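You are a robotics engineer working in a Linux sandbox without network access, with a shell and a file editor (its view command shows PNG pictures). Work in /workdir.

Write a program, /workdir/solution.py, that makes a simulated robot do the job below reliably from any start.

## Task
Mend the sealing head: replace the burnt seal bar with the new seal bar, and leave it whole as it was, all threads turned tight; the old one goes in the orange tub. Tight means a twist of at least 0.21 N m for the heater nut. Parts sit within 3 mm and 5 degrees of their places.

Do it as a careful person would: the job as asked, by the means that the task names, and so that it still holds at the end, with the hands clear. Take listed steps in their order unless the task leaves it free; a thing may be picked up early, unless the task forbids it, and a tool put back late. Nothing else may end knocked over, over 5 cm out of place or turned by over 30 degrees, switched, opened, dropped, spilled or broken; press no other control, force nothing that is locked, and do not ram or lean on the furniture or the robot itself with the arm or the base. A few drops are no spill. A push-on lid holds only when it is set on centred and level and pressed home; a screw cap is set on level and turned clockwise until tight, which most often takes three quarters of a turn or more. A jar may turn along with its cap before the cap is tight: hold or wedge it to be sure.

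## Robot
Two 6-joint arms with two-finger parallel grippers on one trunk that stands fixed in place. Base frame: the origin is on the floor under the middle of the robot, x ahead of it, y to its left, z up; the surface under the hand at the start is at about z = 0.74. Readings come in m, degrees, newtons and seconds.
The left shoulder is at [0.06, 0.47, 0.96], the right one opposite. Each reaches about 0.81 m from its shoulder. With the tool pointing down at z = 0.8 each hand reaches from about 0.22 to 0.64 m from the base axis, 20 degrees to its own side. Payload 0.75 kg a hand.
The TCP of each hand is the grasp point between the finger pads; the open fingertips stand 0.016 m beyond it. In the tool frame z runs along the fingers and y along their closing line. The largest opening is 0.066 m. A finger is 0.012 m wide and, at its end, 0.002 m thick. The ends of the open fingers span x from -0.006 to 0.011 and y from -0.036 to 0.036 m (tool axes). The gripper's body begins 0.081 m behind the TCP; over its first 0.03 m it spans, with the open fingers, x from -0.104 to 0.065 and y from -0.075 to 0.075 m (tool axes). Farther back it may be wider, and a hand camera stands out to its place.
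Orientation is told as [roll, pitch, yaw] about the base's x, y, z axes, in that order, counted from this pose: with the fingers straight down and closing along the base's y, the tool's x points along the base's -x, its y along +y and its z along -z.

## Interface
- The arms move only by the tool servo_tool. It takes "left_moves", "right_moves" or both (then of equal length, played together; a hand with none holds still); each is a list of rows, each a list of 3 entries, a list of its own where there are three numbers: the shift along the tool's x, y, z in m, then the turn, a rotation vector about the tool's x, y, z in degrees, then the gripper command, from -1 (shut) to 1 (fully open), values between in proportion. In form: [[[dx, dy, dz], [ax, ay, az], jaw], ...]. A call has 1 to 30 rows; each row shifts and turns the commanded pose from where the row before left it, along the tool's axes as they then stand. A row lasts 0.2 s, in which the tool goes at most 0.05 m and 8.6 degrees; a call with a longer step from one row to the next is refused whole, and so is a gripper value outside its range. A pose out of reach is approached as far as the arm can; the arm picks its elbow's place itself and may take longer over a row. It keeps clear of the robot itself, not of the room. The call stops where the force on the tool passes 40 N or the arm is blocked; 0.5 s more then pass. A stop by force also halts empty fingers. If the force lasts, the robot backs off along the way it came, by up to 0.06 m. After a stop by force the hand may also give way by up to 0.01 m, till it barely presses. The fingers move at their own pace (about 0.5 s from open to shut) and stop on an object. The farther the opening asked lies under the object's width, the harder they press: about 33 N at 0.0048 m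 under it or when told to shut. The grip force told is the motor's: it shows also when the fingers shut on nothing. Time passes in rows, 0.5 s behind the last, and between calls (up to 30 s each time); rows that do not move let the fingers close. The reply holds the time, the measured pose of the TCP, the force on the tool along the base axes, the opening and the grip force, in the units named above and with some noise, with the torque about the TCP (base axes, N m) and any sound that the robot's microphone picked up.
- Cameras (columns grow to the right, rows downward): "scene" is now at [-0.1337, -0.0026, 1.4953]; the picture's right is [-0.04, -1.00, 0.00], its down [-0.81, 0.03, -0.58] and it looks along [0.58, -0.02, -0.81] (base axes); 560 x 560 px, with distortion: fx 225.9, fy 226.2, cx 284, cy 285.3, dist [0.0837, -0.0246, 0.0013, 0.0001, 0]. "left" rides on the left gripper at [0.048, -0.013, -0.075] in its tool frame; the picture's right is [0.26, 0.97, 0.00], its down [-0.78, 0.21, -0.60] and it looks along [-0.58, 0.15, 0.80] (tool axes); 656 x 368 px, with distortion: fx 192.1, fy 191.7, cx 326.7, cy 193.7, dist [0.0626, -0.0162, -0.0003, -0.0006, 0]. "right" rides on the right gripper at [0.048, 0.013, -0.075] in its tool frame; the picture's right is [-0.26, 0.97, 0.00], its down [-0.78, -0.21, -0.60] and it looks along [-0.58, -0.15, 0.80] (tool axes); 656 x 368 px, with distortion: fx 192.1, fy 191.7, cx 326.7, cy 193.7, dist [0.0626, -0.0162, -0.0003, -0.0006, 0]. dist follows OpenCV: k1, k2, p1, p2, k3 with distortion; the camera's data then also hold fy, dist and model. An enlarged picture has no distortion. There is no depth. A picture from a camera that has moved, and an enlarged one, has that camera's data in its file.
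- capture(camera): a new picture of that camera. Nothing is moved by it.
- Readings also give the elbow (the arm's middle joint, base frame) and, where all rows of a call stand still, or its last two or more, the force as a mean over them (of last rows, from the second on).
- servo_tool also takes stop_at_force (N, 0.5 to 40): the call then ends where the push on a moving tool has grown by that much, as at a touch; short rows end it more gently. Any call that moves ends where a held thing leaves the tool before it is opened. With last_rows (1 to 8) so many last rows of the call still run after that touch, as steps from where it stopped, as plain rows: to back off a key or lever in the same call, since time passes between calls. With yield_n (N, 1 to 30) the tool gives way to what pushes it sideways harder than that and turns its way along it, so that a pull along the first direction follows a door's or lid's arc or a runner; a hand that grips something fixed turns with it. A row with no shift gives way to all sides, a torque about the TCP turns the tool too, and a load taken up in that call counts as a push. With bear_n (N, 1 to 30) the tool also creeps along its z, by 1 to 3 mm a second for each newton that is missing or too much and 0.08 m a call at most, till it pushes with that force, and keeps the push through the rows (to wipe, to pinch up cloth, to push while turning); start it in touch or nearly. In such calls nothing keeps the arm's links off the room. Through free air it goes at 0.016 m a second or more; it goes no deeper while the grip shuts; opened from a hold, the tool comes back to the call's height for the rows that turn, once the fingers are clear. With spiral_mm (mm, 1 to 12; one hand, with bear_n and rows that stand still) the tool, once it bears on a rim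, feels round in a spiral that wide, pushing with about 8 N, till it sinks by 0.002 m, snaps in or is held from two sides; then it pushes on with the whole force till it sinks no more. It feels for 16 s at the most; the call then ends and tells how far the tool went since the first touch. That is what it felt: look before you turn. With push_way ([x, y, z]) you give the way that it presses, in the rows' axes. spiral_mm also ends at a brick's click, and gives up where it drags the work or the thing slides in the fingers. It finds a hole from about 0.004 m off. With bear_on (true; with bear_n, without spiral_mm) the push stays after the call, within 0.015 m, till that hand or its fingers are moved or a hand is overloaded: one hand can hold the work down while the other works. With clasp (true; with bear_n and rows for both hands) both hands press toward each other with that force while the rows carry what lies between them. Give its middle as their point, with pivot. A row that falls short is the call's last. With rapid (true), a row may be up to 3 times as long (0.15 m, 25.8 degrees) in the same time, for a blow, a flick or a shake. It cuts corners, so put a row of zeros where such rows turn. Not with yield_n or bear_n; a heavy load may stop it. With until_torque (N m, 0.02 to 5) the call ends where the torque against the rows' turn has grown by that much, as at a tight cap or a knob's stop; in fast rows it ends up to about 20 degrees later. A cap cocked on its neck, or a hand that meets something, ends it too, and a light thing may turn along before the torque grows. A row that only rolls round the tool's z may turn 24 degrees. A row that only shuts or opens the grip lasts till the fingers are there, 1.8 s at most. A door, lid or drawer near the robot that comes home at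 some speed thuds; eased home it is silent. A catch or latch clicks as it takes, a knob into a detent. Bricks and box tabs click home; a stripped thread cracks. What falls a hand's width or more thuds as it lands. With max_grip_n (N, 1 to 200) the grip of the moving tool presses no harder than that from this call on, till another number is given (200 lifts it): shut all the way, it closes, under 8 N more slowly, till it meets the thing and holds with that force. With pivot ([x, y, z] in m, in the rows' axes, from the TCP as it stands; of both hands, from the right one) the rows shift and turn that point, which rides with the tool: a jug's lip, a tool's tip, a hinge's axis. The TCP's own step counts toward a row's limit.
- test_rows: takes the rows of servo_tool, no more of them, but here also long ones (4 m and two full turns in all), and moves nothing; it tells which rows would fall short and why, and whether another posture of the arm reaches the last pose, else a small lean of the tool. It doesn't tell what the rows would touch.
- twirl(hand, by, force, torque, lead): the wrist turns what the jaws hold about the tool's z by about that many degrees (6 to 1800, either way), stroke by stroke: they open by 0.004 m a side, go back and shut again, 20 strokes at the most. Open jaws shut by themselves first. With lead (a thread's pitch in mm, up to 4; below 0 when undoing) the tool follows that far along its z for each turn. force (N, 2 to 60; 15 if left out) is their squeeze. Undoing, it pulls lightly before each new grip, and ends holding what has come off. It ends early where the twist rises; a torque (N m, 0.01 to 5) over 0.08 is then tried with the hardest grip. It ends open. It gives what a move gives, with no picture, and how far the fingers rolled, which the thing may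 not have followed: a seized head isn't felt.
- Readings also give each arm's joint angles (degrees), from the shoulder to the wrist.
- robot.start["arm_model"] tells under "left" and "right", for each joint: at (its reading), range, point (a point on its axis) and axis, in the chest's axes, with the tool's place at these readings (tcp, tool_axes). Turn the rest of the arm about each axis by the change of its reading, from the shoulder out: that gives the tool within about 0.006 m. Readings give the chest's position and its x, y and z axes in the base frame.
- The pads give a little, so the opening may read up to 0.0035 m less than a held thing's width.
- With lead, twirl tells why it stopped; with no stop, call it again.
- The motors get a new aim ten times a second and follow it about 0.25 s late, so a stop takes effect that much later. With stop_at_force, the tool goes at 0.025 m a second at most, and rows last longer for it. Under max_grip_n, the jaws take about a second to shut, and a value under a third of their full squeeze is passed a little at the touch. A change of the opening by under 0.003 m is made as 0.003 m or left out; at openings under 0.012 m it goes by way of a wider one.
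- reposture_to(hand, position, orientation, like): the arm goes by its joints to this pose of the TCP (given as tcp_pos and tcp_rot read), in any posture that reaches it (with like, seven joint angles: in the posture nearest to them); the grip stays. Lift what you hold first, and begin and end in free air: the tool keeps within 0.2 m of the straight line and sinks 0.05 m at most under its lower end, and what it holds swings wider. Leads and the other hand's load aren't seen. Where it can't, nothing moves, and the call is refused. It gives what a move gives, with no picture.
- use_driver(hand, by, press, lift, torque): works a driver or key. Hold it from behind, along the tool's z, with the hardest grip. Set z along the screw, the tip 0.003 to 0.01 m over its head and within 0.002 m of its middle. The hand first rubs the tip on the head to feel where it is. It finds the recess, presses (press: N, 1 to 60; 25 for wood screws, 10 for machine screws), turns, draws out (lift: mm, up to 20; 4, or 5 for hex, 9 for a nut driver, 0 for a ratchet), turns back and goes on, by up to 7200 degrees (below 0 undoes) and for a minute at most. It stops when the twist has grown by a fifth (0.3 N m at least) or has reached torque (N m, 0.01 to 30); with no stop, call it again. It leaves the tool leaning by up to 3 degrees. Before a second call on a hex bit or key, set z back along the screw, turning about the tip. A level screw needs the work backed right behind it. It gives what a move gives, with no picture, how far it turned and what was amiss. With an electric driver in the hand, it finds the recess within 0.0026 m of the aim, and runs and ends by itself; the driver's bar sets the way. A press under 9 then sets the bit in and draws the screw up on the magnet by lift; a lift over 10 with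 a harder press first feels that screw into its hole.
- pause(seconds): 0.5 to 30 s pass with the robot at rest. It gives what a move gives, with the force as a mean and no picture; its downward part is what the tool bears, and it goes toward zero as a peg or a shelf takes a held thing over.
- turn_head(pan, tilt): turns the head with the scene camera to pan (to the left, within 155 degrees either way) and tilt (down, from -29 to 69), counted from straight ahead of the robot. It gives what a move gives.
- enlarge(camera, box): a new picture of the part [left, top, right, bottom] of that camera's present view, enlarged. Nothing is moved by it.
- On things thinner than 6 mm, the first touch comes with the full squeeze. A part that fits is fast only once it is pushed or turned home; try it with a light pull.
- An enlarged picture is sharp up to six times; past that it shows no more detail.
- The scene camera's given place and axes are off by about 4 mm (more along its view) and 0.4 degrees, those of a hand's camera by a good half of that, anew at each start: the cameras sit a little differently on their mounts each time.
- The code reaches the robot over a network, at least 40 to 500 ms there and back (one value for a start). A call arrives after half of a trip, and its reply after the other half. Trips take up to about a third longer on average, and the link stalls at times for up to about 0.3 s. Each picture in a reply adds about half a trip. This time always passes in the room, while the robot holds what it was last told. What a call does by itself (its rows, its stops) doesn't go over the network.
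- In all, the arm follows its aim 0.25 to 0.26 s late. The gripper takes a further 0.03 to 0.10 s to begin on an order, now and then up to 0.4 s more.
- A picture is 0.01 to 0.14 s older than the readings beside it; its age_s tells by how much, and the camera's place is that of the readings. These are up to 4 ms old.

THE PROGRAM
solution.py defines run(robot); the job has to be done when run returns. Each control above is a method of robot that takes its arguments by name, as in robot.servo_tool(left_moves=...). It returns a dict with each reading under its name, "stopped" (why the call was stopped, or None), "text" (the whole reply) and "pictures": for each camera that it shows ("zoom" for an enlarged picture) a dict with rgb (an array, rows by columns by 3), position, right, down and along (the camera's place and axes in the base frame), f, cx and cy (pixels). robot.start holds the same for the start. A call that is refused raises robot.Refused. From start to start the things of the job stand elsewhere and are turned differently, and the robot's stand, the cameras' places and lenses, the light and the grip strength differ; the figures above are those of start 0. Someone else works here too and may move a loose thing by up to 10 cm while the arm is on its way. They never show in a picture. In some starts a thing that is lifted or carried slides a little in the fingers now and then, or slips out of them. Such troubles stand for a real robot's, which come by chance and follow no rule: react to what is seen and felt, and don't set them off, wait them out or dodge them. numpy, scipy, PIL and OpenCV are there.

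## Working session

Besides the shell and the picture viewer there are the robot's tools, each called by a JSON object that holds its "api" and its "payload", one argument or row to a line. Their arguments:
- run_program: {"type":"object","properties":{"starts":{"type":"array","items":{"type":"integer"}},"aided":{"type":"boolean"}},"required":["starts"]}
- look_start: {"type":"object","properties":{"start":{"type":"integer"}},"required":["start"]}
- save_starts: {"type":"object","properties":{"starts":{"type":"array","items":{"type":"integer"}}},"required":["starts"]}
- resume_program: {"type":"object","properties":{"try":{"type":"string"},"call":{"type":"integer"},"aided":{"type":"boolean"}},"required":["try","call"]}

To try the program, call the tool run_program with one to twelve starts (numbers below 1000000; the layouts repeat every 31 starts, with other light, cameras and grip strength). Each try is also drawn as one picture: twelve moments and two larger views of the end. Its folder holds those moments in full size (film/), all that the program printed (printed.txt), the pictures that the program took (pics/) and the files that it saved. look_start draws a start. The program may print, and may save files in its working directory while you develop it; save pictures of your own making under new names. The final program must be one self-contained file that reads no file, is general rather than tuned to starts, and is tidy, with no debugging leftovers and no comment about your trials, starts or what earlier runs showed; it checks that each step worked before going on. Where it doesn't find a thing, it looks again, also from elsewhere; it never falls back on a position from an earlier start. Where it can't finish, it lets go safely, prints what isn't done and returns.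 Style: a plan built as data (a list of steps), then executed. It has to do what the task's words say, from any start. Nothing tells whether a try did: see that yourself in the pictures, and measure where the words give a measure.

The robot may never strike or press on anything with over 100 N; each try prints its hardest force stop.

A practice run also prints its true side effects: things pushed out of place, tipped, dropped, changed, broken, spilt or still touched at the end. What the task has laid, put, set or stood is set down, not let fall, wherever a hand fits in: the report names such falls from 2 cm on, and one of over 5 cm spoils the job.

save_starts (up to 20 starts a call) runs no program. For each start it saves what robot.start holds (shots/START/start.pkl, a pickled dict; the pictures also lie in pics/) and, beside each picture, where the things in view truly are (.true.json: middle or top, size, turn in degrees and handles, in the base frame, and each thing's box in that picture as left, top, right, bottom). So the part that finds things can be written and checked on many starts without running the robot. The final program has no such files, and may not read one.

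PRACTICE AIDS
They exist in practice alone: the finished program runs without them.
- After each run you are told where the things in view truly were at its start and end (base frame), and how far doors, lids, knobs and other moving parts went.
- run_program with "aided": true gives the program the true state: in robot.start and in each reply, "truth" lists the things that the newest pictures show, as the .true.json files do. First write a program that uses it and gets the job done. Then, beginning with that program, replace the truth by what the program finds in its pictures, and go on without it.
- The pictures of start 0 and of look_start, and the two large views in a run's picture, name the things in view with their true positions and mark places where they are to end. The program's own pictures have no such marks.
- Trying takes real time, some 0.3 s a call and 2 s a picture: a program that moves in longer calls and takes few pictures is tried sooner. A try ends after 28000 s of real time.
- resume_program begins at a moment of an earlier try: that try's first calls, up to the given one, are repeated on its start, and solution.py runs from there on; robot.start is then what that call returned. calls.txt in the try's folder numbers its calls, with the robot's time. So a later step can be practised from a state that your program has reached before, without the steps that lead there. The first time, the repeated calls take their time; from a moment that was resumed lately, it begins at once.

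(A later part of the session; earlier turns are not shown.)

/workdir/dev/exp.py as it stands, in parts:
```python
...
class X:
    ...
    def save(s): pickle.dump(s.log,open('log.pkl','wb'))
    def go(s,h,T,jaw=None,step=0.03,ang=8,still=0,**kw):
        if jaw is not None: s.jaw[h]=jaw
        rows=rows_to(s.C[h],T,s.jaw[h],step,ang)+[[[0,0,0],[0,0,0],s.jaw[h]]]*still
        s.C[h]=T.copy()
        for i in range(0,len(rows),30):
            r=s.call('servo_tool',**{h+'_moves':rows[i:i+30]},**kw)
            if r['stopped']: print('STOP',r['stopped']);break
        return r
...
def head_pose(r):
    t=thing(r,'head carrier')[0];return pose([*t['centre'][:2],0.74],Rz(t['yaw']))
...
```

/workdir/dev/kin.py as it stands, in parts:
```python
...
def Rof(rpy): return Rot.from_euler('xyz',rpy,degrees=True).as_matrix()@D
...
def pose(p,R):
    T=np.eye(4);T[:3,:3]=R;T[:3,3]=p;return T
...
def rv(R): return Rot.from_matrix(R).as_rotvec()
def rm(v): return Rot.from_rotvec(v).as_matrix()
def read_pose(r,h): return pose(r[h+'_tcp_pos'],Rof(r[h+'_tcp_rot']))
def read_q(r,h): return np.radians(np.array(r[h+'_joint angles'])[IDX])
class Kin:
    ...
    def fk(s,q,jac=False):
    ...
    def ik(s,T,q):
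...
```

View /workdir/dev/a.png

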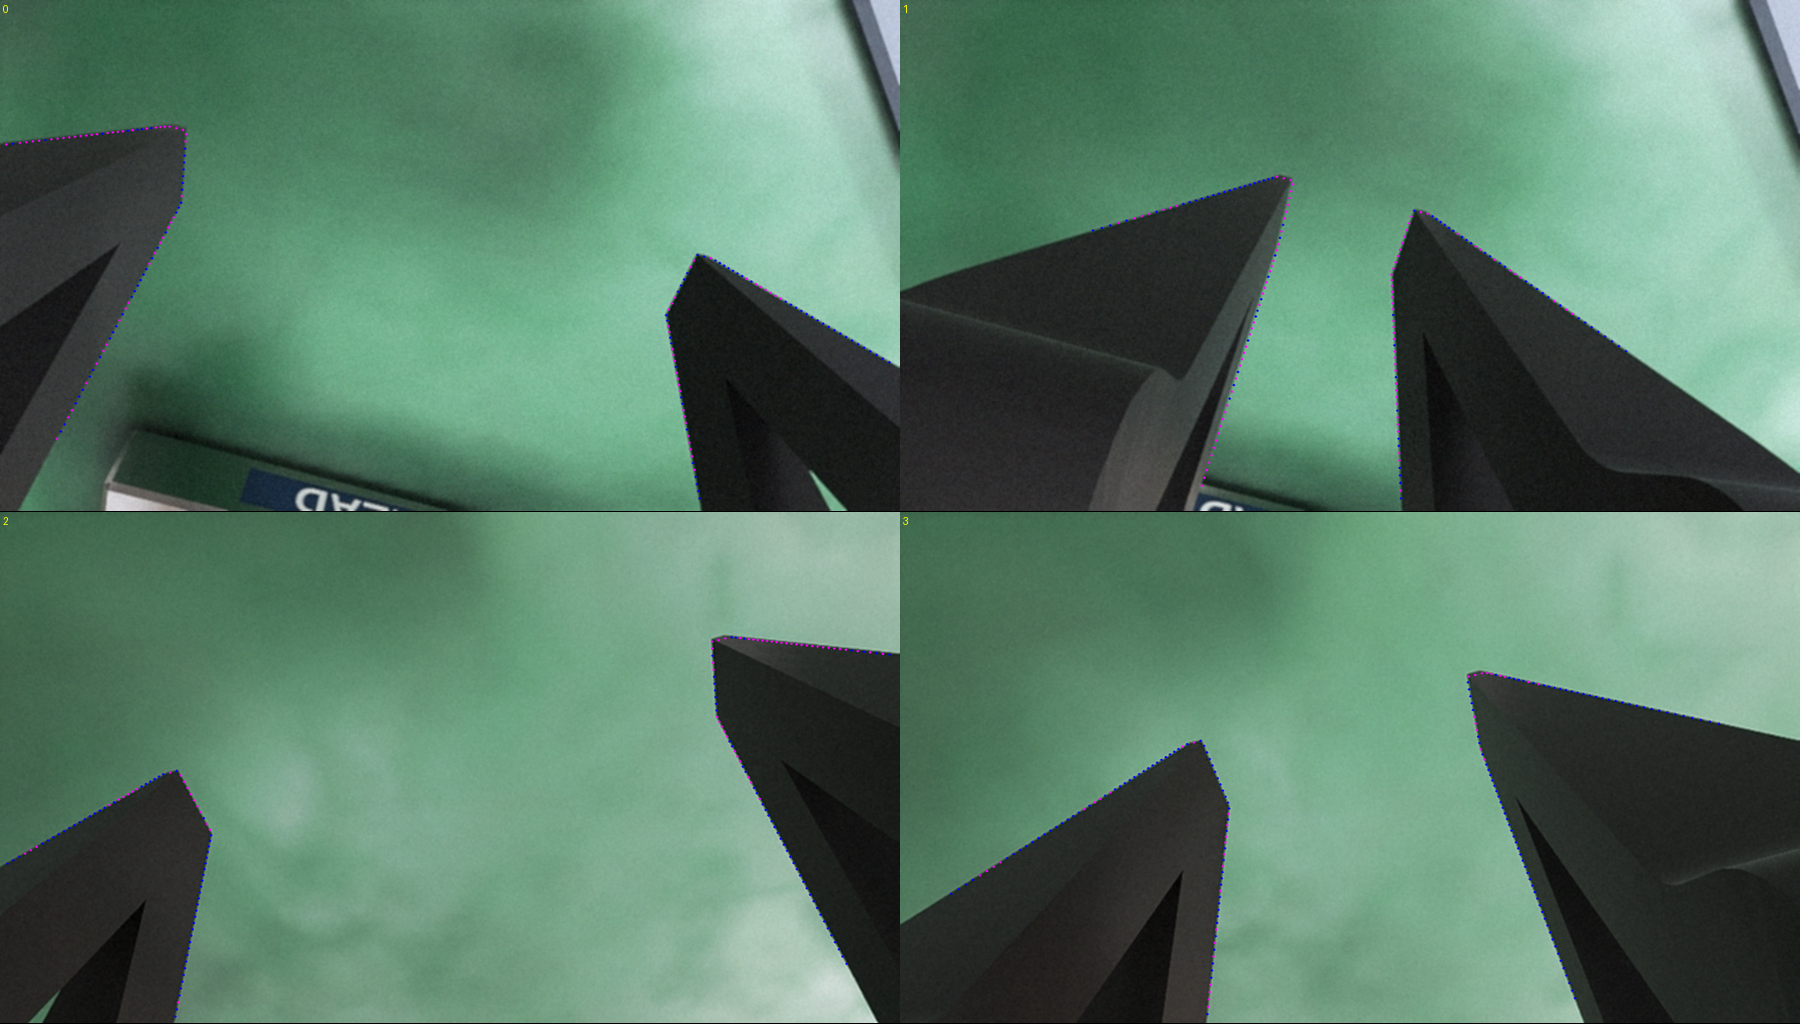

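```bash
cd /workdir; cat > dev/ctl.py <<'E'
from exp import *
from vis import *
class Y(X):
    def __init__(s,robot,start=None):
        super().__init__(robot,start)
        s.L={h:np.radians([[.1,.3,.3,.2,.2,.3],[-.1,-1.4,-.2,-.2,-.3,-.3]]) for h in s.K}
        s.dq={h:np.zeros(6) for h in s.K}
    def q(s,h): return s.K[h].ik(read_pose(s.r,h),read_q(s.r,h))
    def true(s,h): return s.K[h].fk(s.q(h)+s.dq[h])
    def step(s,h,T,verbose=False,gain=1.,**kw):
        K=s.K[h];q=s.q(h);qc=K.ik(s.C[h],q);lag=qc-q;L=s.L[h]
        e=K.ik(T,q+s.dq[h])-s.dq[h]-q
        F,J=K.fk(q+s.dq[h],True);W=np.r_[np.ones(3)/.0003,np.ones(3)/np.radians(.5)]
        free=np.ones(6,bool)
        for j,tol in((1,.45),(0,.12)):
            if abs(e[j])<np.radians(tol): free[j]=False
        e2=np.zeros(6);e2[free]=np.linalg.lstsq(W[:,None]*J[:,free],W*(J@e),rcond=None)[0]
        e2[abs(e2)<np.radians(.06)]=0
        want=np.where(e2>0,np.maximum(lag,L[0]*.8),np.where(e2<0,np.minimum(lag,L[1]*.8),lag))
        r=s.go(h,K.fk(q+e2*gain+want),**kw)
        q1=s.q(h);l1=K.ik(s.C[h],q1)-q1;d=q1-q
        for j in range(6):
            if abs(d[j])>np.radians(.15) and d[j]*e2[j]>0: k=int(d[j]<0);L[k,j]+=.4*(l1[j]-L[k,j])
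        if verbose: print('   e',np.degrees(e2),'moved',np.degrees(d),'lag',np.degrees(l1),'err',s.err(h,T))
        return r
    def err(s,h,T):
        F=s.true(h);return np.r_[(F[:3,3]-T[:3,3])*1000,np.degrees(rv(F[:3,:3]@T[:3,:3].T))]
    def settle(s,h,T,n=8,tol=(.5,1.,.8),verbose=False,**kw):
        for i in range(n):
            e=s.err(h,T)
            if np.hypot(*e[:2])<tol[0] and abs(e[2])<tol[1] and np.linalg.norm(e[3:])<tol[2]: break
            s.step(h,T,verbose,**kw)
        return i,s.err(h,T)
E
cat > solution.py <<'E'
import sys;sys.path.insert(0,'/workdir/dev')
from ctl import *
def run(robot):
    x=Y(robot);H=head_pose(robot.start);c=H[:3,3]
    x.go('right',pose([0.30,-0.40,1.0],Rof([0,0,0])))
    h='left';rng=np.random.default_rng(0)
    for base in([.482,.123,.89],[.35,.25,.85],[.50,.08,.89]):
        T=pose(base,Rof([0,0,-45]));x.go(h,T)
        for k in range(8):
            print('RES',x.settle(h,T,verbose=True))
            T=pose(np.array(base)+rng.normal(0,1,3)*[.003,.003,.006 if k%2 else .001],Rof([*rng.normal(0,.7,2),-45]))
        print(np.degrees(x.L[h]))
    x.save()
E
```

```text
(no output)
```

{"api": "run_program", "payload": {
  "starts": [0],
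  "aided": true
}}

```text
start 0: the program ran to its end; ended at 192 s after 155 calls; force stops 0; side effects: none; picture: runs/007_start0/film.png
truly, at the start (base frame, m): head carrier middle [0.444, 0.085, 0.778], turned -135.0 degrees; new seal bar middle [0.374, 0.334, 0.758], turned -7.0 degrees; heater block middle [0.444, 0.085, 0.795], turned -135.0 degrees; heater nut middle [0.482, 0.123, 0.809], turned -135.0 degrees; heater nut middle [0.405, 0.047, 0.809], turned -135.0 degrees; burnt seal bar middle [0.444, 0.085, 0.772], turned -135.0 degrees; orange tub top [0.469, -0.193, 0.743], turned -61.0 degrees; orange tub middle [0.469, -0.193, 0.757], turned -61.0 degrees; repair kit board middle [0.397, 0.381, 0.744], turned -83.0 degrees; leaflet middle [0.72, 0.081, 0.873], turned -84.0 degrees
truly, at the end (base frame, m): head carrier middle [0.444, 0.085, 0.778], turned -135.0 degrees; new seal bar middle [0.374, 0.334, 0.758], turned -7.0 degrees; heater block middle [0.444, 0.085, 0.795], turned -135.0 degrees; heater nut middle [0.482, 0.123, 0.809], turned -135.0 degrees; heater nut middle [0.405, 0.047, 0.809], turned -135.0 degrees; burnt seal bar middle [0.444, 0.085, 0.772], turned -135.0 degrees; orange tub top [0.469, -0.193, 0.743], turned -61.0 degrees; leaflet middle [0.72, 0.081, 0.873], turned -84.0 degrees; orange tub middle [0.469, -0.193, 0.757], turned -61.0 degrees; repair kit board middle [0.397, 0.381, 0.744], turned -83.0 degrees
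  2.84 -0.17 -1.52  0.01] err [-0.36  0.64  2.47 -0.28 -0.1   0.  ]
   e [ 0.    1.14 -1.77  0.07  0.89  0.  ] moved [-0.14  1.04 -0.81  0.15  0.68 -0.  ] lag [-0.04 -0.45  1.83  0.05 -0.82  0.01] err [-0.66  2.14 -3.93  0.21  0.68  0.1 ]
   e [ 0.21  0.   -0.77 -0.28  0.08  0.08] moved [ 0.09  1.12 -2.66 -0.19  1.43  0.01] lag [ 0.14 -1.57  3.72 -0.13 -2.17  0.08] err [ 0.14  1.14 -1.63  0.29  0.46  0.  ]
   e [ 0.12 -1.02  1.69 -0.1  -1.21  0.08] moved [ 0.05 -1.03  3.64 -0.02 -2.42 -0.12] lag [ 0.21 -2.69  1.77 -0.2  -0.96  0.27] err [ -0.86   1.34 -10.03   0.43   0.6   -0.1 ]
   e [ 0.    0.   -1.93  0.12  1.19  0.15] moved [ 0.01  0.75 -4.45  0.2   2.31  0.11] lag [ 0.19 -3.44  4.29  0.06 -2.08  0.31] err [ 1.44 -1.76  5.37 -0.63 -0.31 -0.1 ]
   e [ 0.   -0.74  2.51 -0.12 -1.11  0.  ] moved [-0.   -0.44  3.64 -0.01 -1.69 -0.06] lag [ 0.2  -3.74  3.16 -0.17 -1.5   0.37] err [-1.46  0.84 -8.93  0.36  0.82 -0.1 ]
RES (7, array([-1.46,  0.84, -8.93,  0.36,  0.82, -0.1 ]))
   e [ 0.33  0.   -1.01 -2.01  0.4   0.21] moved [ 0.33 -0.04 -1.17 -1.96  0.49  0.4 ] lag [ 0.2  -3.7   3.07 -0.21 -1.49  0.18] err [ 0.04 -0.23  1.28 -0.02  0.04  0.2 ]
   e [ 0.    0.    0.25  0.   -0.16 -0.2 ] moved [ 0.04  0.02 -0.2   0.    0.09 -0.16] lag [ 0.16 -3.71  3.51 -0.22 -1.74 -0.09] err [-0.06 -0.73  2.18 -0.09 -0.03  0.  ]
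   e [ 0.    0.    0.42 -0.16 -0.23  0.  ] moved [-0.   -0.84  2.51 -0.02 -1.37 -0.  ] lag [ 0.16 -2.87  1.43 -0.36 -0.6  -0.09] err [-1.16  0.37 -2.22  0.12  0.18  0.  ]
   e [ 0.    0.48 -1.37 -0.14  0.67  0.  ] moved [ 0.05  1.29 -3.28 -0.29  1.77 -0.2 ] lag [ 0.11 -1.29  3.34 -0.21 -1.7   0.11] err [ 0.54 -0.43  1.58  0.19 -0.17 -0.2 ]
   e [ 0.   -0.81  1.91  0.   -1.1   0.21] moved [ 0.02 -0.75  4.23 -0.07 -2.28  0.03] lag [ 0.1  -2.75  1.02 -0.14 -0.52  0.29] err [ -2.16   2.07 -12.62   1.04   0.67  -0.2 ]
   e [ 0.    0.   -2.44  0.    1.26  0.2 ] moved [ 0.1   0.5  -3.16 -0.24  1.65  0.55] lag [ 0.   -3.24  1.74  0.1  -0.91 -0.07] err [ 0.04 -0.13 -1.32  0.55 -0.24  0.29]
   e [-0.2  -0.56  0.84  0.57 -0.47 -0.43] moved [-0.18 -0.57  0.36  0.63 -0.25 -0.5 ] lag [-0.14 -3.23  2.22  0.04 -1.12  0.01] err [ 0.24 -0.73  2.68 -0.23 -0.17 -0.1 ]
   e [ 0.    0.    0.52 -0.11 -0.24  0.09] moved [-0.01 -0.32  0.89 -0.01 -0.48 -0.01] lag [-0.13 -2.91  1.85 -0.23 -0.88  0.11] err [-0.06 -0.23  1.28 -0.16 -0.1  -0.1 ]
RES (7, array([-0.06, -0.23,  1.28, -0.16, -0.1 , -0.1 ]))
[[ 0.09 -0.87  1.88  0.09 -1.36  0.01]
 [-0.15 -3.16  2.72 -0.16 -0.92 -0.04]]
```

```bash
cd /workdir; d=$(ls -d runs/*|tail -1); grep -v '^   e' $d/printed.txt; head -45 $d/printed.txt
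```

```text
RES (4, array([ 0.2 , -0.2 ,  0.7 ,  0.28,  0.28, -0.  ]))
RES (0, array([-0.18,  0.2 ,  0.06,  0.5 ,  0.6 ,  0.  ]))
RES (5, array([-0.28, -0.21, -0.08, -0.37,  0.21,  0.09]))
RES (7, array([-1.13, -0.12, -3.27,  0.3 ,  0.51,  0.3 ]))
RES (7, array([ 0.2 , -0.37,  1.1 ,  0.27,  0.11, -0.1 ]))
RES (7, array([ 0.09, -0.3 , -0.23, -0.48, -0.13, -0.1 ]))
RES (7, array([-1.18,  0.33, -0.07,  0.54,  0.51, -0.2 ]))
RES (7, array([ 0.33, -0.17,  2.76, -0.09, -0.55,  0.  ]))
[[ 0.18  0.44  0.87  0.17 -0.38  0.2 ]
 [-0.14 -2.33  0.42 -0.22 -0.56 -0.07]]
RES (7, array([-0.  , -0.6 , -0.  ,  0.07,  0.49, -0.3 ]))
RES (7, array([ 0.18,  0.16, -0.75, -0.3 , -0.38,  0.2 ]))
RES (4, array([-0.46, -0.07, -0.26,  0.08,  0.17,  0.  ]))
RES (7, array([0.73, 0.12, 0.2 , 0.1 , 0.04, 0.1 ]))
RES (7, array([-0.49, -0.29,  0.22, -0.36, -0.26, -0.1 ]))
RES (4, array([ 0.01,  0.21, -0.64, -0.06, -0.27,  0.3 ]))
RES (2, array([-0.12, -0.05,  0.88,  0.14,  0.2 ,  0.1 ]))
RES (1, array([-0.26, -0.15,  0.7 , -0.24, -0.15,  0.3 ]))
[[ 0.11  0.76  0.52 -0.03  0.17  0.11]
 [-0.11 -1.56 -0.2  -0.22 -0.42  0.01]]
RES (7, array([ 0.3 , -0.6 ,  3.9 , -0.14, -0.  , -0.  ]))
RES (7, array([-1.57,  0.9 , -4.22,  0.11,  0.3 , -0.2 ]))
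RES (7, array([-0.04,  0.27, 12.65, -0.88, -1.35,  0.3 ]))
RES (3, array([-0.04,  0.48, -0.87, -0.04, -0.35, -0.4 ]))
RES (7, array([ 0.61, -0.28,  0.21, -0.06,  0.03, -0.1 ]))
RES (7, array([ 0.89, -0.17, -0.64,  0.03,  0.1 ,  0.3 ]))
RES (7, array([-1.46,  0.84, -8.93,  0.36,  0.82, -0.1 ]))
RES (7, array([-0.06, -0.23,  1.28, -0.16, -0.1 , -0.1 ]))
[[ 0.09 -0.87  1.88  0.09 -1.36  0.01]
 [-0.15 -3.16  2.72 -0.16 -0.92 -0.04]]
   e [ 0.    0.51 -0.35  0.    0.   -0.1 ] moved [-0.04  0.66 -0.73 -0.01  0.17 -0.14] lag [-0.01  0.37  0.04  0.1  -0.23 -0.2 ] err [ 0.7  -0.2   0.6   0.07 -0.07  0.  ]
   e [0.   0.   0.12 0.08 0.   0.  ] moved [-0.    0.06  0.18 -0.   -0.24  0.  ] lag [-0.01  0.31  0.18  0.24  0.01 -0.2 ] err [ 0.7  -0.2  -0.9   0.07 -0.07  0.  ]
   e [ 0.    0.   -0.17  0.08  0.4   0.  ] moved [ 0.02  0.03 -0.14  0.15  0.63 -0.01] lag [-0.02  0.28 -0.12  0.18 -0.08 -0.19] err [-1.    0.3  -0.4   0.28  0.42  0.  ]
   e [ 0.    0.   -0.08 -0.12 -0.19  0.  ] moved [-0.01  0.19 -0.56 -0.09  0.26  0.01] lag [-0.02  0.09  0.37 -0.18 -0.69 -0.2 ] err [ 0.2  -0.2   0.7   0.28  0.28 -0.  ]
RES (4, array([ 0.2 , -0.2 ,  0.7 ,  0.28,  0.28, -0.  ]))
RES (0, array([-0.18,  0.2 ,  0.06,  0.5 ,  0.6 ,  0.  ]))
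   e [-0.62 -1.84  2.43  0.63 -1.81 -0.73] moved [-0.55 -0.93  2.76  0.58 -2.47 -0.56] lag [-0.15 -2.03  0.04  0.21 -0.03 -0.41] err [ -0.48  -0.21 -10.38   0.41   0.42   0.1 ]
   e [ 0.   -0.91 -0.33 -0.13  0.66 -0.07] moved [-0.15 -0.95  0.01 -0.03  0.34 -0.64] lag [-0.   -2.   -0.3  -0.26  0.39  0.16] err [ 0.42  0.99 -1.38  0.06 -0.08 -0.4 ]
   e [ 0.    0.   -0.27  0.29  0.25  0.35] moved [-0.02 -0.1  -0.39  0.17  0.71  0.26] lag [ 0.02 -1.89 -0.18  0.28 -0.08  0.33] err [-0.38  1.09  1.62  0.06  0.21 -0.1 ]
   e [ 0.    0.    0.32  0.17 -0.67  0.07] moved [-0.01  0.02 -0.06  0.37 -0.54  0.12] lag [ 0.03 -1.92  0.5   0.08 -0.28  0.28] err [ 0.52 -1.11  1.72 -0.58 -0.01  0.09]
   e [ 0.    0.    0.33 -0.17 -0.09 -0.07] moved [-0.01  0.03  0.28 -0.03 -0.02 -0.  ] lag [ 0.04 -1.95  0.55 -0.29 -0.35 -0.18] err [-0.28 -0.21 -0.08 -0.37  0.21  0.09]
RES (5, array([-0.28, -0.21, -0.08, -0.37,  0.21,  0.09]))
   e [ 0.75  0.    1.53 -0.78 -1.96  0.77] moved [ 0.65 -0.16  1.41 -0.77 -1.84  0.88] lag [ 0.18 -1.8   0.67 -0.3  -0.47  0.15] err [ 0.77  0.58  2.13 -0.41 -0.48  0.2 ]
   e [ 0.    0.59 -0.68  0.27  0.72 -0.25] moved [ 0.11  0.46 -0.67  0.17  0.63 -0.12] lag [ 0.07  0.4  -0.03  0.24  0.17 -0.25] err [-0.13 -0.82  1.23 -0.26 -0.06 -0.  ]
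   e [ 0.    0.    0.24 -0.21 -0.17  0.  ] moved [-0.    0.53 -0.25 -0.15  0.22 -0.27] lag [ 0.07 -0.13  0.86 -0.25 -0.65  0.02] err [-0.03 -0.22 -2.47  0.16  0.23 -0.3 ]
   e [ 0.    0.   -0.48  0.    0.63  0.31] moved [ 0.04 -0.03 -0.08 -0.25  0.49  0.48] lag [ 0.03 -0.1  -0.42 -0.01  0.24  0.02] err [-0.73  0.98 -1.77  0.58  0.37  0.1 ]
   e [ 0.    0.   -0.34  0.09  0.08 -0.12] moved [ 0.02  0.06 -0.95  0.01  0.79  0.02] lag [ 0.01 -0.16  0.19  0.24 -0.47 -0.25] err [ 0.17 -0.02  2.53  0.51  0.3   0.1 ]
   e [ 0.    0.    0.49  0.   -0.6  -0.11] moved [-0.02  0.   -0.03  0.04 -0.38 -0.32] lag [ 0.03 -0.16  0.89  0.19 -0.69 -0.04] err [ 1.27 -0.92  2.63  0.23  0.01 -0.2 ]
   e [ 0.    0.    0.51  0.   -0.21  0.19] moved [-0.02  0.03  0.25  0.07  0.03 -0.03] lag [ 0.04 -0.2   1.15  0.12 -0.92  0.35] err [ 0.27 -0.22  1.03  0.37  0.3  -0.2 ]
   e [ 0.   -0.46  1.05  0.   -1.05  0.2 ] moved [ 0.02  0.01  0.82  0.19 -0.71  0.48] lag [ 0.03 -1.9   1.37 -0.07 -1.26  0.06] err [-1.13 -0.12 -3.27  0.3   0.51  0.3 ]
RES (7, array([-1.13, -0.12, -3.27,  0.3 ,  0.51,  0.3 ]))
   e [ 0.33  1.16 -2.85 -0.69  2.67  0.14] moved [ 0.29  0.97 -2.75 -0.69  2.62  0.  ] lag [ 0.15  0.48 -0.06 -0.19 -0.02  0.23] err [ 0.2   0.33  1.3  -0.08 -0.1  -0.1 ]
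   e [ 0.    0.    0.25  0.11 -0.32  0.09] moved [ 0.03  0.2   0.49 -0.03 -0.39  0.04] lag [ 0.12  0.28  0.55  0.29 -0.56  0.28] err [-0.7   0.83 -3.1   0.13  0.11 -0.1 ]
   e [ 0.    0.   -0.6   0.    0.44  0.09] moved [ 0.08  0.07 -0.68  0.22  0.52  0.35] lag [ 0.03  0.21  0.09  0.08 -0.14  0.03] err [-0.9  -0.97 -0.3  -0.08  0.18  0.2 ]
   e [ 0.    0.    0.   -0.38  0.   -0.15] moved [-0.02  0.09 -0.41 -0.41  0.29 -0.16] lag [ 0.05  0.12  0.49 -0.15 -0.42 -0.06] err [ 0.6  -0.17  1.    0.2  -0.1  -0.  ]
   e [ 0.    0.    0.19  0.08 -0.08  0.  ] moved [-0.    0.12 -0.2  -0.01  0.18 -0.1 ] lag [ 0.06  0.01  1.05  0.25 -0.82  0.04] err [ 0.7  -0.17  0.9   0.27 -0.03 -0.1 ]
   e [0.   0.   0.18 0.1  0.   0.09] moved [-0.02  0.03  0.25 -0.   -0.28 -0.01] lag [ 0.07 -0.02  0.97  0.34 -0.53  0.17] err [ 0.7   0.03 -0.7   0.27 -0.03 -0.1 ]
   e [ 0.    0.   -0.13  0.14  0.3   0.08] moved [ 0.03  0.04 -0.41  0.3   0.39  0.08] lag [ 0.05 -0.07  0.31  0.18 -0.16  0.16] err [ 0.1  -1.17  1.    0.06  0.18  0.  ]
   e [ 0.    0.    0.2  -0.24  0.    0.  ] moved [ 0.01 -0.05  0.07 -0.21  0.06 -0.07] lag [ 0.04 -0.02  0.83 -0.18 -0.22  0.23] err [ 0.2  -0.37  1.1   0.27  0.11 -0.1 ]
RES (7, array([ 0.2 , -0.37,  1.1 ,  0.27,  0.11, -0.1 ]))
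   e [-0.67 -1.04  1.9   0.18 -1.21 -0.59] moved [-0.6  -0.05  1.79  0.16 -1.43 -0.51] lag [-0.16 -2.43  0.94  0.17 -0.34 -0.14] err [-0.41 -0.4  -8.93  0.44  0.5   0.  ]
   e [ 0.   -1.    0.11 -0.16  0.22  0.  ] moved [-0.06 -1.15  0.47 -0.05  0.17 -0.15] lag [-0.1  -2.28  0.58 -0.26 -0.04  0.01] err [-0.81  0.9  -0.43  0.16  0.08 -0.1 ]
   e [ 0.    0.   -0.09  0.   -0.23  0.09] moved [-0.03 -0.01 -0.34 -0.17  0.04 -0.  ] lag [-0.07 -2.27  0.37 -0.09 -0.71  0.16] err [ 0.79  0.7   1.47  0.09 -0.27 -0.1 ]
   e [ 0.    0.    0.28  0.3  -0.3   0.  ] moved [ 0.01  0.04 -0.01  0.35 -0.49  0.16] lag [-0.08 -2.3   0.91  0.09 -0.52  0.  ] err [ 1.29 -1.4   1.17 -0.48 -0.42  0.1 ]
   e [ 0.    0.    0.23 -0.08  0.26 -0.09] moved [-0.02 -0.05  0.15  0.02  0.7  -0.02] lag [-0.07 -2.25  0.99 -0.25 -0.51 -0.15] err [-1.01  0.6   0.87  0.02  0.22  0.1 ]
   e [ 0.    0.    0.16  0.   -0.53 -0.09] moved [-0.01 -0.16  0.3  -0.07 -0.46 -0.  ] lag [-0.05 -2.1   0.84 -0.18 -0.59 -0.24] err [-0.41  0.6   0.77 -0.13 -0.06  0.1 ]
   e [ 0.    0.    0.15  0.   -0.37 -0.11] moved [-0.04  0.04 -0.03  0.03 -0.32 -0.45] lag [-0.01 -2.14  1.01 -0.21 -0.64  0.1 ] err [ 0.69  0.1   0.47 -0.34 -0.27 -0.3 ]
   e [0.   0.   0.09 0.14 0.   0.28] moved [-0.   -0.01  0.15  0.2  -0.12  0.17] lag [-0.01 -2.14  0.96  0.06 -0.52  0.2 ] err [ 0.09 -0.3  -0.23 -0.48 -0.13 -0.1 ]
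RES (7, array([ 0.09, -0.3 , -0.23, -0.48, -0.13, -0.1 ]))
   e [ 0.33  1.32 -1.54  0.33  0.21  0.38] moved [ 0.21  1.16 -1.25  0.3   0.12  0.16] lag [ 0.23  0.48 -0.1   0.11 -0.12  0.42] err [ 0.22  1.43  0.03  0.05  0.02 -0.1 ]
   e [ 0.12  0.    0.    0.   -0.21  0.22] moved [ 0.16  0.26 -0.26 -0.07 -0.3   0.47] lag [ 0.19  0.22  0.17  0.18 -0.38  0.16] err [ 0.82 -0.77 -1.07 -0.09 -0.27  0.2 ]
   e [ 0.    0.   -0.21  0.    0.58 -0.19] moved [ 0.01  0.08 -0.27  0.08  0.4  -0.2 ] lag [ 0.18  0.14  0.15  0.1  -0.03 -0.02] err [ 0.32 -0.87 -0.47 -0.02 -0.05 -0.  ]
   e [ 0.    0.   -0.09 -0.13  0.33  0.  ] moved [ 0.02  0.03 -0.06 -0.01  0.13 -0.17] lag [ 0.15  0.11  0.07 -0.27  0.18  0.16] err [ 0.02 -0.87 -0.47  0.05  0.02 -0.2 ]
   e [ 0.    0.   -0.09 -0.19  0.27  0.23] moved [ 0.01  0.11 -0.62 -0.24  0.88  0.05] lag [ 0.14 -0.    0.59 -0.21 -0.43  0.35] err [ 0.02  0.03  1.63  0.47  0.16 -0.2 ]
   e [ 0.    0.    0.32  0.   -0.41  0.19] moved [ 0.02  0.07 -0.07 -0.18 -0.22  0.45] lag [ 0.12 -0.07  1.07 -0.04 -0.62  0.09] err [ 1.02 -0.27  1.33  0.47 -0.12  0.2 ]
```

```bash
cd /workdir; cat > dev/t11.py <<'E'
import sys;sys.path.insert(0,'/workdir/dev')
from exp import *
s=pickle.load(open('shots/0/start.pkl','rb'))
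L=pickle.load(open('runs/007_start0/log.pkl','rb'))
K=Kin(s,'left');sh=np.array([.06,.47])
def rz(T):
    d=T[:2,3]-sh;u=d/np.linalg.norm(d);return np.array([np.linalg.norm(d)*1000,T[2,3]*1000,np.degrees(np.arcsin(T[:2,2]@u))])
for i,(n,kw,r,C,_) in enumerate(L):
    if i<95 or i>135: continue
    T=read_pose(r,'left');q=K.ik(T,read_q(r,'left'));qc=K.ik(C['left'],q)
    print(i,r['time_s'],len(kw['left_moves']),rz(C['left']),rz(T),np.degrees(qc[[1,2,4]]),np.degrees(q[[1,2,4]]),np.degrees(qc-q)[[1,2,4]],r['left_contact_force'])
E
python3 dev/t11.py
```

```text
95 119.5 8 [587.96 890.     0.  ] [587.42 891.1   -0.21] [60.09 23.85 96.1 ] [60.35 23.13 96.77] [-0.26  0.72 -0.67] [-9.6, 8.6, -0.2]
96 120.7 1 [588.52 888.9    0.13] [588.61 889.     0.09] [60.09 24.06 95.77] [60.28 23.68 96.  ] [-0.18  0.38 -0.23] [4.7, -3.1, 3.6]
97 121.8 1 [588.18 892.72   0.15] [587.95 888.9   -0.21] [60.09 23.33 96.48] [60.61 23.04 96.6 ] [-0.52  0.29 -0.13] [-6.4, 6.1, -1.5]
98 123.0 1 [589.25 900.91   1.15] [589.03 891.6    0.19] [58.84 24.22 95.83] [60.61 22.53 96.72] [-1.76  1.69 -0.89] [5.9, -5.6, 1.0]
99 124.2 1 [588.12 899.27   0.96] [588.6  891.5    0.09] [58.33 25.54 95.22] [60.52 22.72 96.72] [-2.19  2.83 -1.5 ] [5.3, -5.5, 0.2]
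100 125.4 1 [587.5  897.76   0.74] [587.04 885.9   -0.41] [58.33 25.83 95.15] [60.16 24.51 95.79] [-1.83  1.32 -0.64] [7.9, -7.7, 0.8]
101 126.6 1 [589.77 908.83   1.77] [591.28 901.7    1.09] [58.33 23.72 96.23] [61.23 19.36 98.37] [-2.9   4.36 -2.14] [-3.6, 3.5, -2.4]
102 127.8 1 [585.71 896.93   0.68] [584.7  882.    -1.31] [57.19 28.21 93.96] [60.53 24.53 96.29] [-3.34  3.68 -2.33] [6.7, -5.1, -0.9]
103 128.9 1 [589.63 917.01   2.45] [588.59 893.9    0.09] [57.19 24.38 96.02] [60.8  21.71 97.45] [-3.61  2.68 -1.43] [-0.1, -0.3, -4.4]
104 130.2 1 [590.35 912.66   3.21] [587.85 888.4    0.46] [55.46 28.64 92.75] [58.66 26.98 93.95] [-3.2   1.66 -1.2 ] [9.6, -9.2, -0.4]
105 131.4 1 [592.12 913.98   3.75] [590.57 891.7    1.44] [55.46 28.41 92.44] [58.37 26.92 93.32] [-2.92  1.49 -0.88] [13.5, -11.8, 0.5]
106 132.8 2 [587.15 875.61  -0.39] [589.1  880.9    0.15] [59.67 27.45 93.33] [59.93 25.92 94.05] [-0.26  1.53 -0.72] [-5.6, 4.1, -0.3]
107 134.1 1 [590.04 903.58   2.2 ] [590.6  888.4    0.55] [56.95 27.45 93.46] [60.58 23.21 95.71] [-3.63  4.24 -2.25] [-2.9, 3.1, -2.0]
108 135.3 1 [588.54 904.64   2.49] [587.56 882.3    0.26] [55.43 30.2  91.93] [58.69 28.09 93.02] [-3.26  2.11 -1.09] [13.9, -12.6, -0.4]
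109 136.4 1 [592.29 915.37   3.86] [591.38 893.4    1.46] [55.43 28.19 92.57] [59.02 25.32 94.25] [-3.59  2.87 -1.68] [-1.3, 0.8, -2.7]
110 137.7 1 [590.61 911.51   3.26] [591.79 896.3    1.65] [55.43 28.91 92.45] [59.07 24.68 94.66] [-3.64  4.24 -2.21] [-0.2, -0.3, -1.8]
111 138.8 1 [588.4  904.75   2.46] [587.88 885.4    0.54] [55.43 30.18 91.98] [58.36 28.14 93.01] [-2.93  2.04 -1.03] [12.3, -12.4, -0.1]
112 140.1 1 [582.34 884.61  -2.29] [586.71 892.6   -1.12] [61.72 21.71 98.91] [ 63.79  16.02 101.36] [-2.07  5.69 -2.45] [-3.8, 1.8, 0.5]
113 141.3 1 [584.93 887.53  -2.11] [584.55 888.    -2.23] [ 66.51  11.55 104.09] [ 65.13  14.25 102.89] [ 1.38 -2.7   1.2 ] [-3.5, 2.2, 1.6]
114 142.6 1 [584.95 896.45  -1.09] [585.88 896.1   -1.25] [ 61.78  19.28 100.08] [ 64.82  13.27 103.21] [-3.04  6.01 -3.14] [-1.3, 0.7, 0.7]
115 143.7 1 [576.57 895.63  -1.05] [576.13 875.7   -3.14] [55.34 32.07 93.69] [58.74 29.31 95.14] [-3.4   2.76 -1.45] [12.8, -11.6, -0.3]
116 144.9 1 [583.77 883.18  -2.49] [585.22 889.7   -1.82] [ 64.26  16.92 101.35] [ 64.92  14.32 102.63] [-0.66  2.6  -1.28] [-2.7, 2.1, 1.2]
117 146.3 1 [586.34 909.18  -0.01] [584.3  890.4   -2.12] [ 61.65  17.06 101.35] [ 66.11  11.8  104.26] [-4.46  5.26 -2.91] [-0.3, -0.3, -2.3]
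118 147.5 1 [584.77 886.82  -2.19] [580.18 861.6   -4.93] [ 66.27  12.18 103.79] [ 69.01  11.67 104.3 ] [-2.74  0.51 -0.51] [2.3, -3.0, -4.0]
119 149.1 2 [588.91 922.71   1.52] [588.35 910.5    0.39] [ 63.34  11.02 104.17] [ 65.87   8.33 105.47] [-2.52  2.69 -1.3 ] [-0.1, 1.6, -1.2]
120 150.5 2 [585.62 888.3   -0.36] [584.51 869.1   -2.11] [59.12 26.09 95.2 ] [61.86 24.39 95.91] [-2.74  1.69 -0.71] [11.6, -10.5, -0.4]
121 151.6 1 [584.73 907.7    1.63] [583.56 886.1   -0.83] [55.11 30.21 93.09] [58.7  27.35 94.83] [-3.59  2.86 -1.74] [13.5, -11.6, 0.2]
122 152.9 1 [585.11 911.15   2.25] [583.85 888.7    0.08] [54.26 31.2  92.33] [57.01 30.15 92.82] [-2.74  1.05 -0.48] [13.7, -11.5, 0.0]
123 154.2 1 [589.57 890.74   1.3 ] [591.28 893.6    1.65] [57.98 27.87 92.9 ] [58.47 26.37 93.56] [-0.49  1.51 -0.66] [-11.6, 8.8, -2.4]
124 155.3 1 [588.62 883.35   0.69] [590.93 889.9    1.25] [58.44 28.38 92.55] [58.98 26.07 93.75] [-0.54  2.31 -1.2 ] [1.4, -1.7, 2.7]
125 156.5 1 [587.56 879.95   0.33] [589.28 884.3    0.64] [58.44 29.03 92.25] [59.01 27.07 93.32] [-0.57  1.96 -1.07] [2.1, -2.6, 2.1]
126 157.6 1 [588.09 882.8    0.53] [589.57 885.3    0.62] [58.44 28.49 92.6 ] [59.33 26.26 93.84] [-0.89  2.22 -1.24] [-10.8, 9.4, -1.4]
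127 158.8 1 [588.77 886.16   0.78] [590.58 889.     0.82] [58.44 27.84 92.99] [59.8  24.63 94.8 ] [-1.36  3.21 -1.81] [-10.6, 8.9, -1.6]
128 159.9 1 [589.12 894.2    1.91] [587.61 875.5    0.03] [56.54 30.03 91.57] [59.01 28.76 92.25] [-2.47  1.27 -0.67] [10.6, -11.3, 0.4]
129 161.1 1 [591.22 905.27   2.76] [589.6  882.5    0.53] [56.54 27.94 92.82] [59.42 26.62 93.48] [-2.88  1.32 -0.66] [0.1, 0.6, -3.5]
130 162.2 1 [591.56 909.13   3.18] [590.6  886.7    0.93] [56.05 28.16 92.66] [59.37 25.91 93.84] [-3.32  2.25 -1.18] [10.0, -9.4, 0.0]
131 163.3 1 [586.18 887.33  -0.84] [589.22 891.2   -0.47] [60.86 22.85 97.18] [ 63.8   16.26 100.46] [-2.94  6.59 -3.28] [-7.2, 5.1, -0.6]
132 164.6 1 [582.62 885.68  -1.03] [580.91 865.1   -3.26] [58.53 27.77 94.79] [61.97 24.98 96.36] [-3.45  2.79 -1.57] [10.7, -8.4, 0.6]
133 165.7 1 [588.43 910.69   1.57] [587.8  884.    -0.86] [58.03 23.95 96.51] [62.17 20.9  97.84] [-4.15  3.05 -1.33] [0.3, -1.0, -4.7]
134 166.8 1 [587.46 916.47   1.77] [586.89 894.    -0.27] [57.33 24.22 96.74] [60.38 22.51 97.42] [-3.06  1.71 -0.68] [11.6, -10.0, 0.1]
135 168.2 1 [586.23 894.4   -0.37] [587.23 893.5   -0.37] [60.16 22.87 97.39] [61.01 21.38 98.03] [-0.84  1.49 -0.64] [-8.0, 7.4, -0.5]
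```

```bash
cd /workdir; cat > dev/t12.py <<'E'
import sys;sys.path.insert(0,'/workdir/dev')
from exp import *
import matplotlib;matplotlib.use('Agg');import matplotlib.pyplot as plt
s=pickle.load(open('shots/0/start.pkl','rb'))
L=pickle.load(open('runs/007_start0/log.pkl','rb'))
K=Kin(s,'left')
fig,ax=plt.subplots(6,1,figsize=(18,14))
for name,rd,ra in(('exact',9,9),('mm',3,9),('mm,.1deg',3,1)):
    C=read_pose(s,'left');out=[];Q=[]
    for n,kw,r,_,_ in L:
        for row in kw.get('left_moves',[]): C=C@pose(np.round(row[0],rd),rm(np.radians(np.round(row[1],ra))))
        T=read_pose(r,'left');q=K.ik(T,read_q(r,'left'));qc=K.ik(C,q);out.append(np.degrees(qc-q));Q.append(np.degrees(q))
    out=np.array(out);print(name,out[:95].std(0))
    for j in range(6): ax[j].plot(out[:,j],'.-',label=name);ax[j].set_ylim(-3,3) if j in(1,2,4) else ax[j].set_ylim(-1,1)
ax[0].legend();plt.tight_layout();plt.savefig('dev/a.png',dpi=80)
E
python3 dev/t12.py
```

```text
Traceback (most recent call last):
  File "/workdir/dev/t12.py", line 3, in <module>
    import matplotlib;matplotlib.use('Agg');import matplotlib.pyplot as plt
    ^^^^^^^^^^^^^^^^^
ModuleNotFoundError: No module named 'matplotlib'
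```

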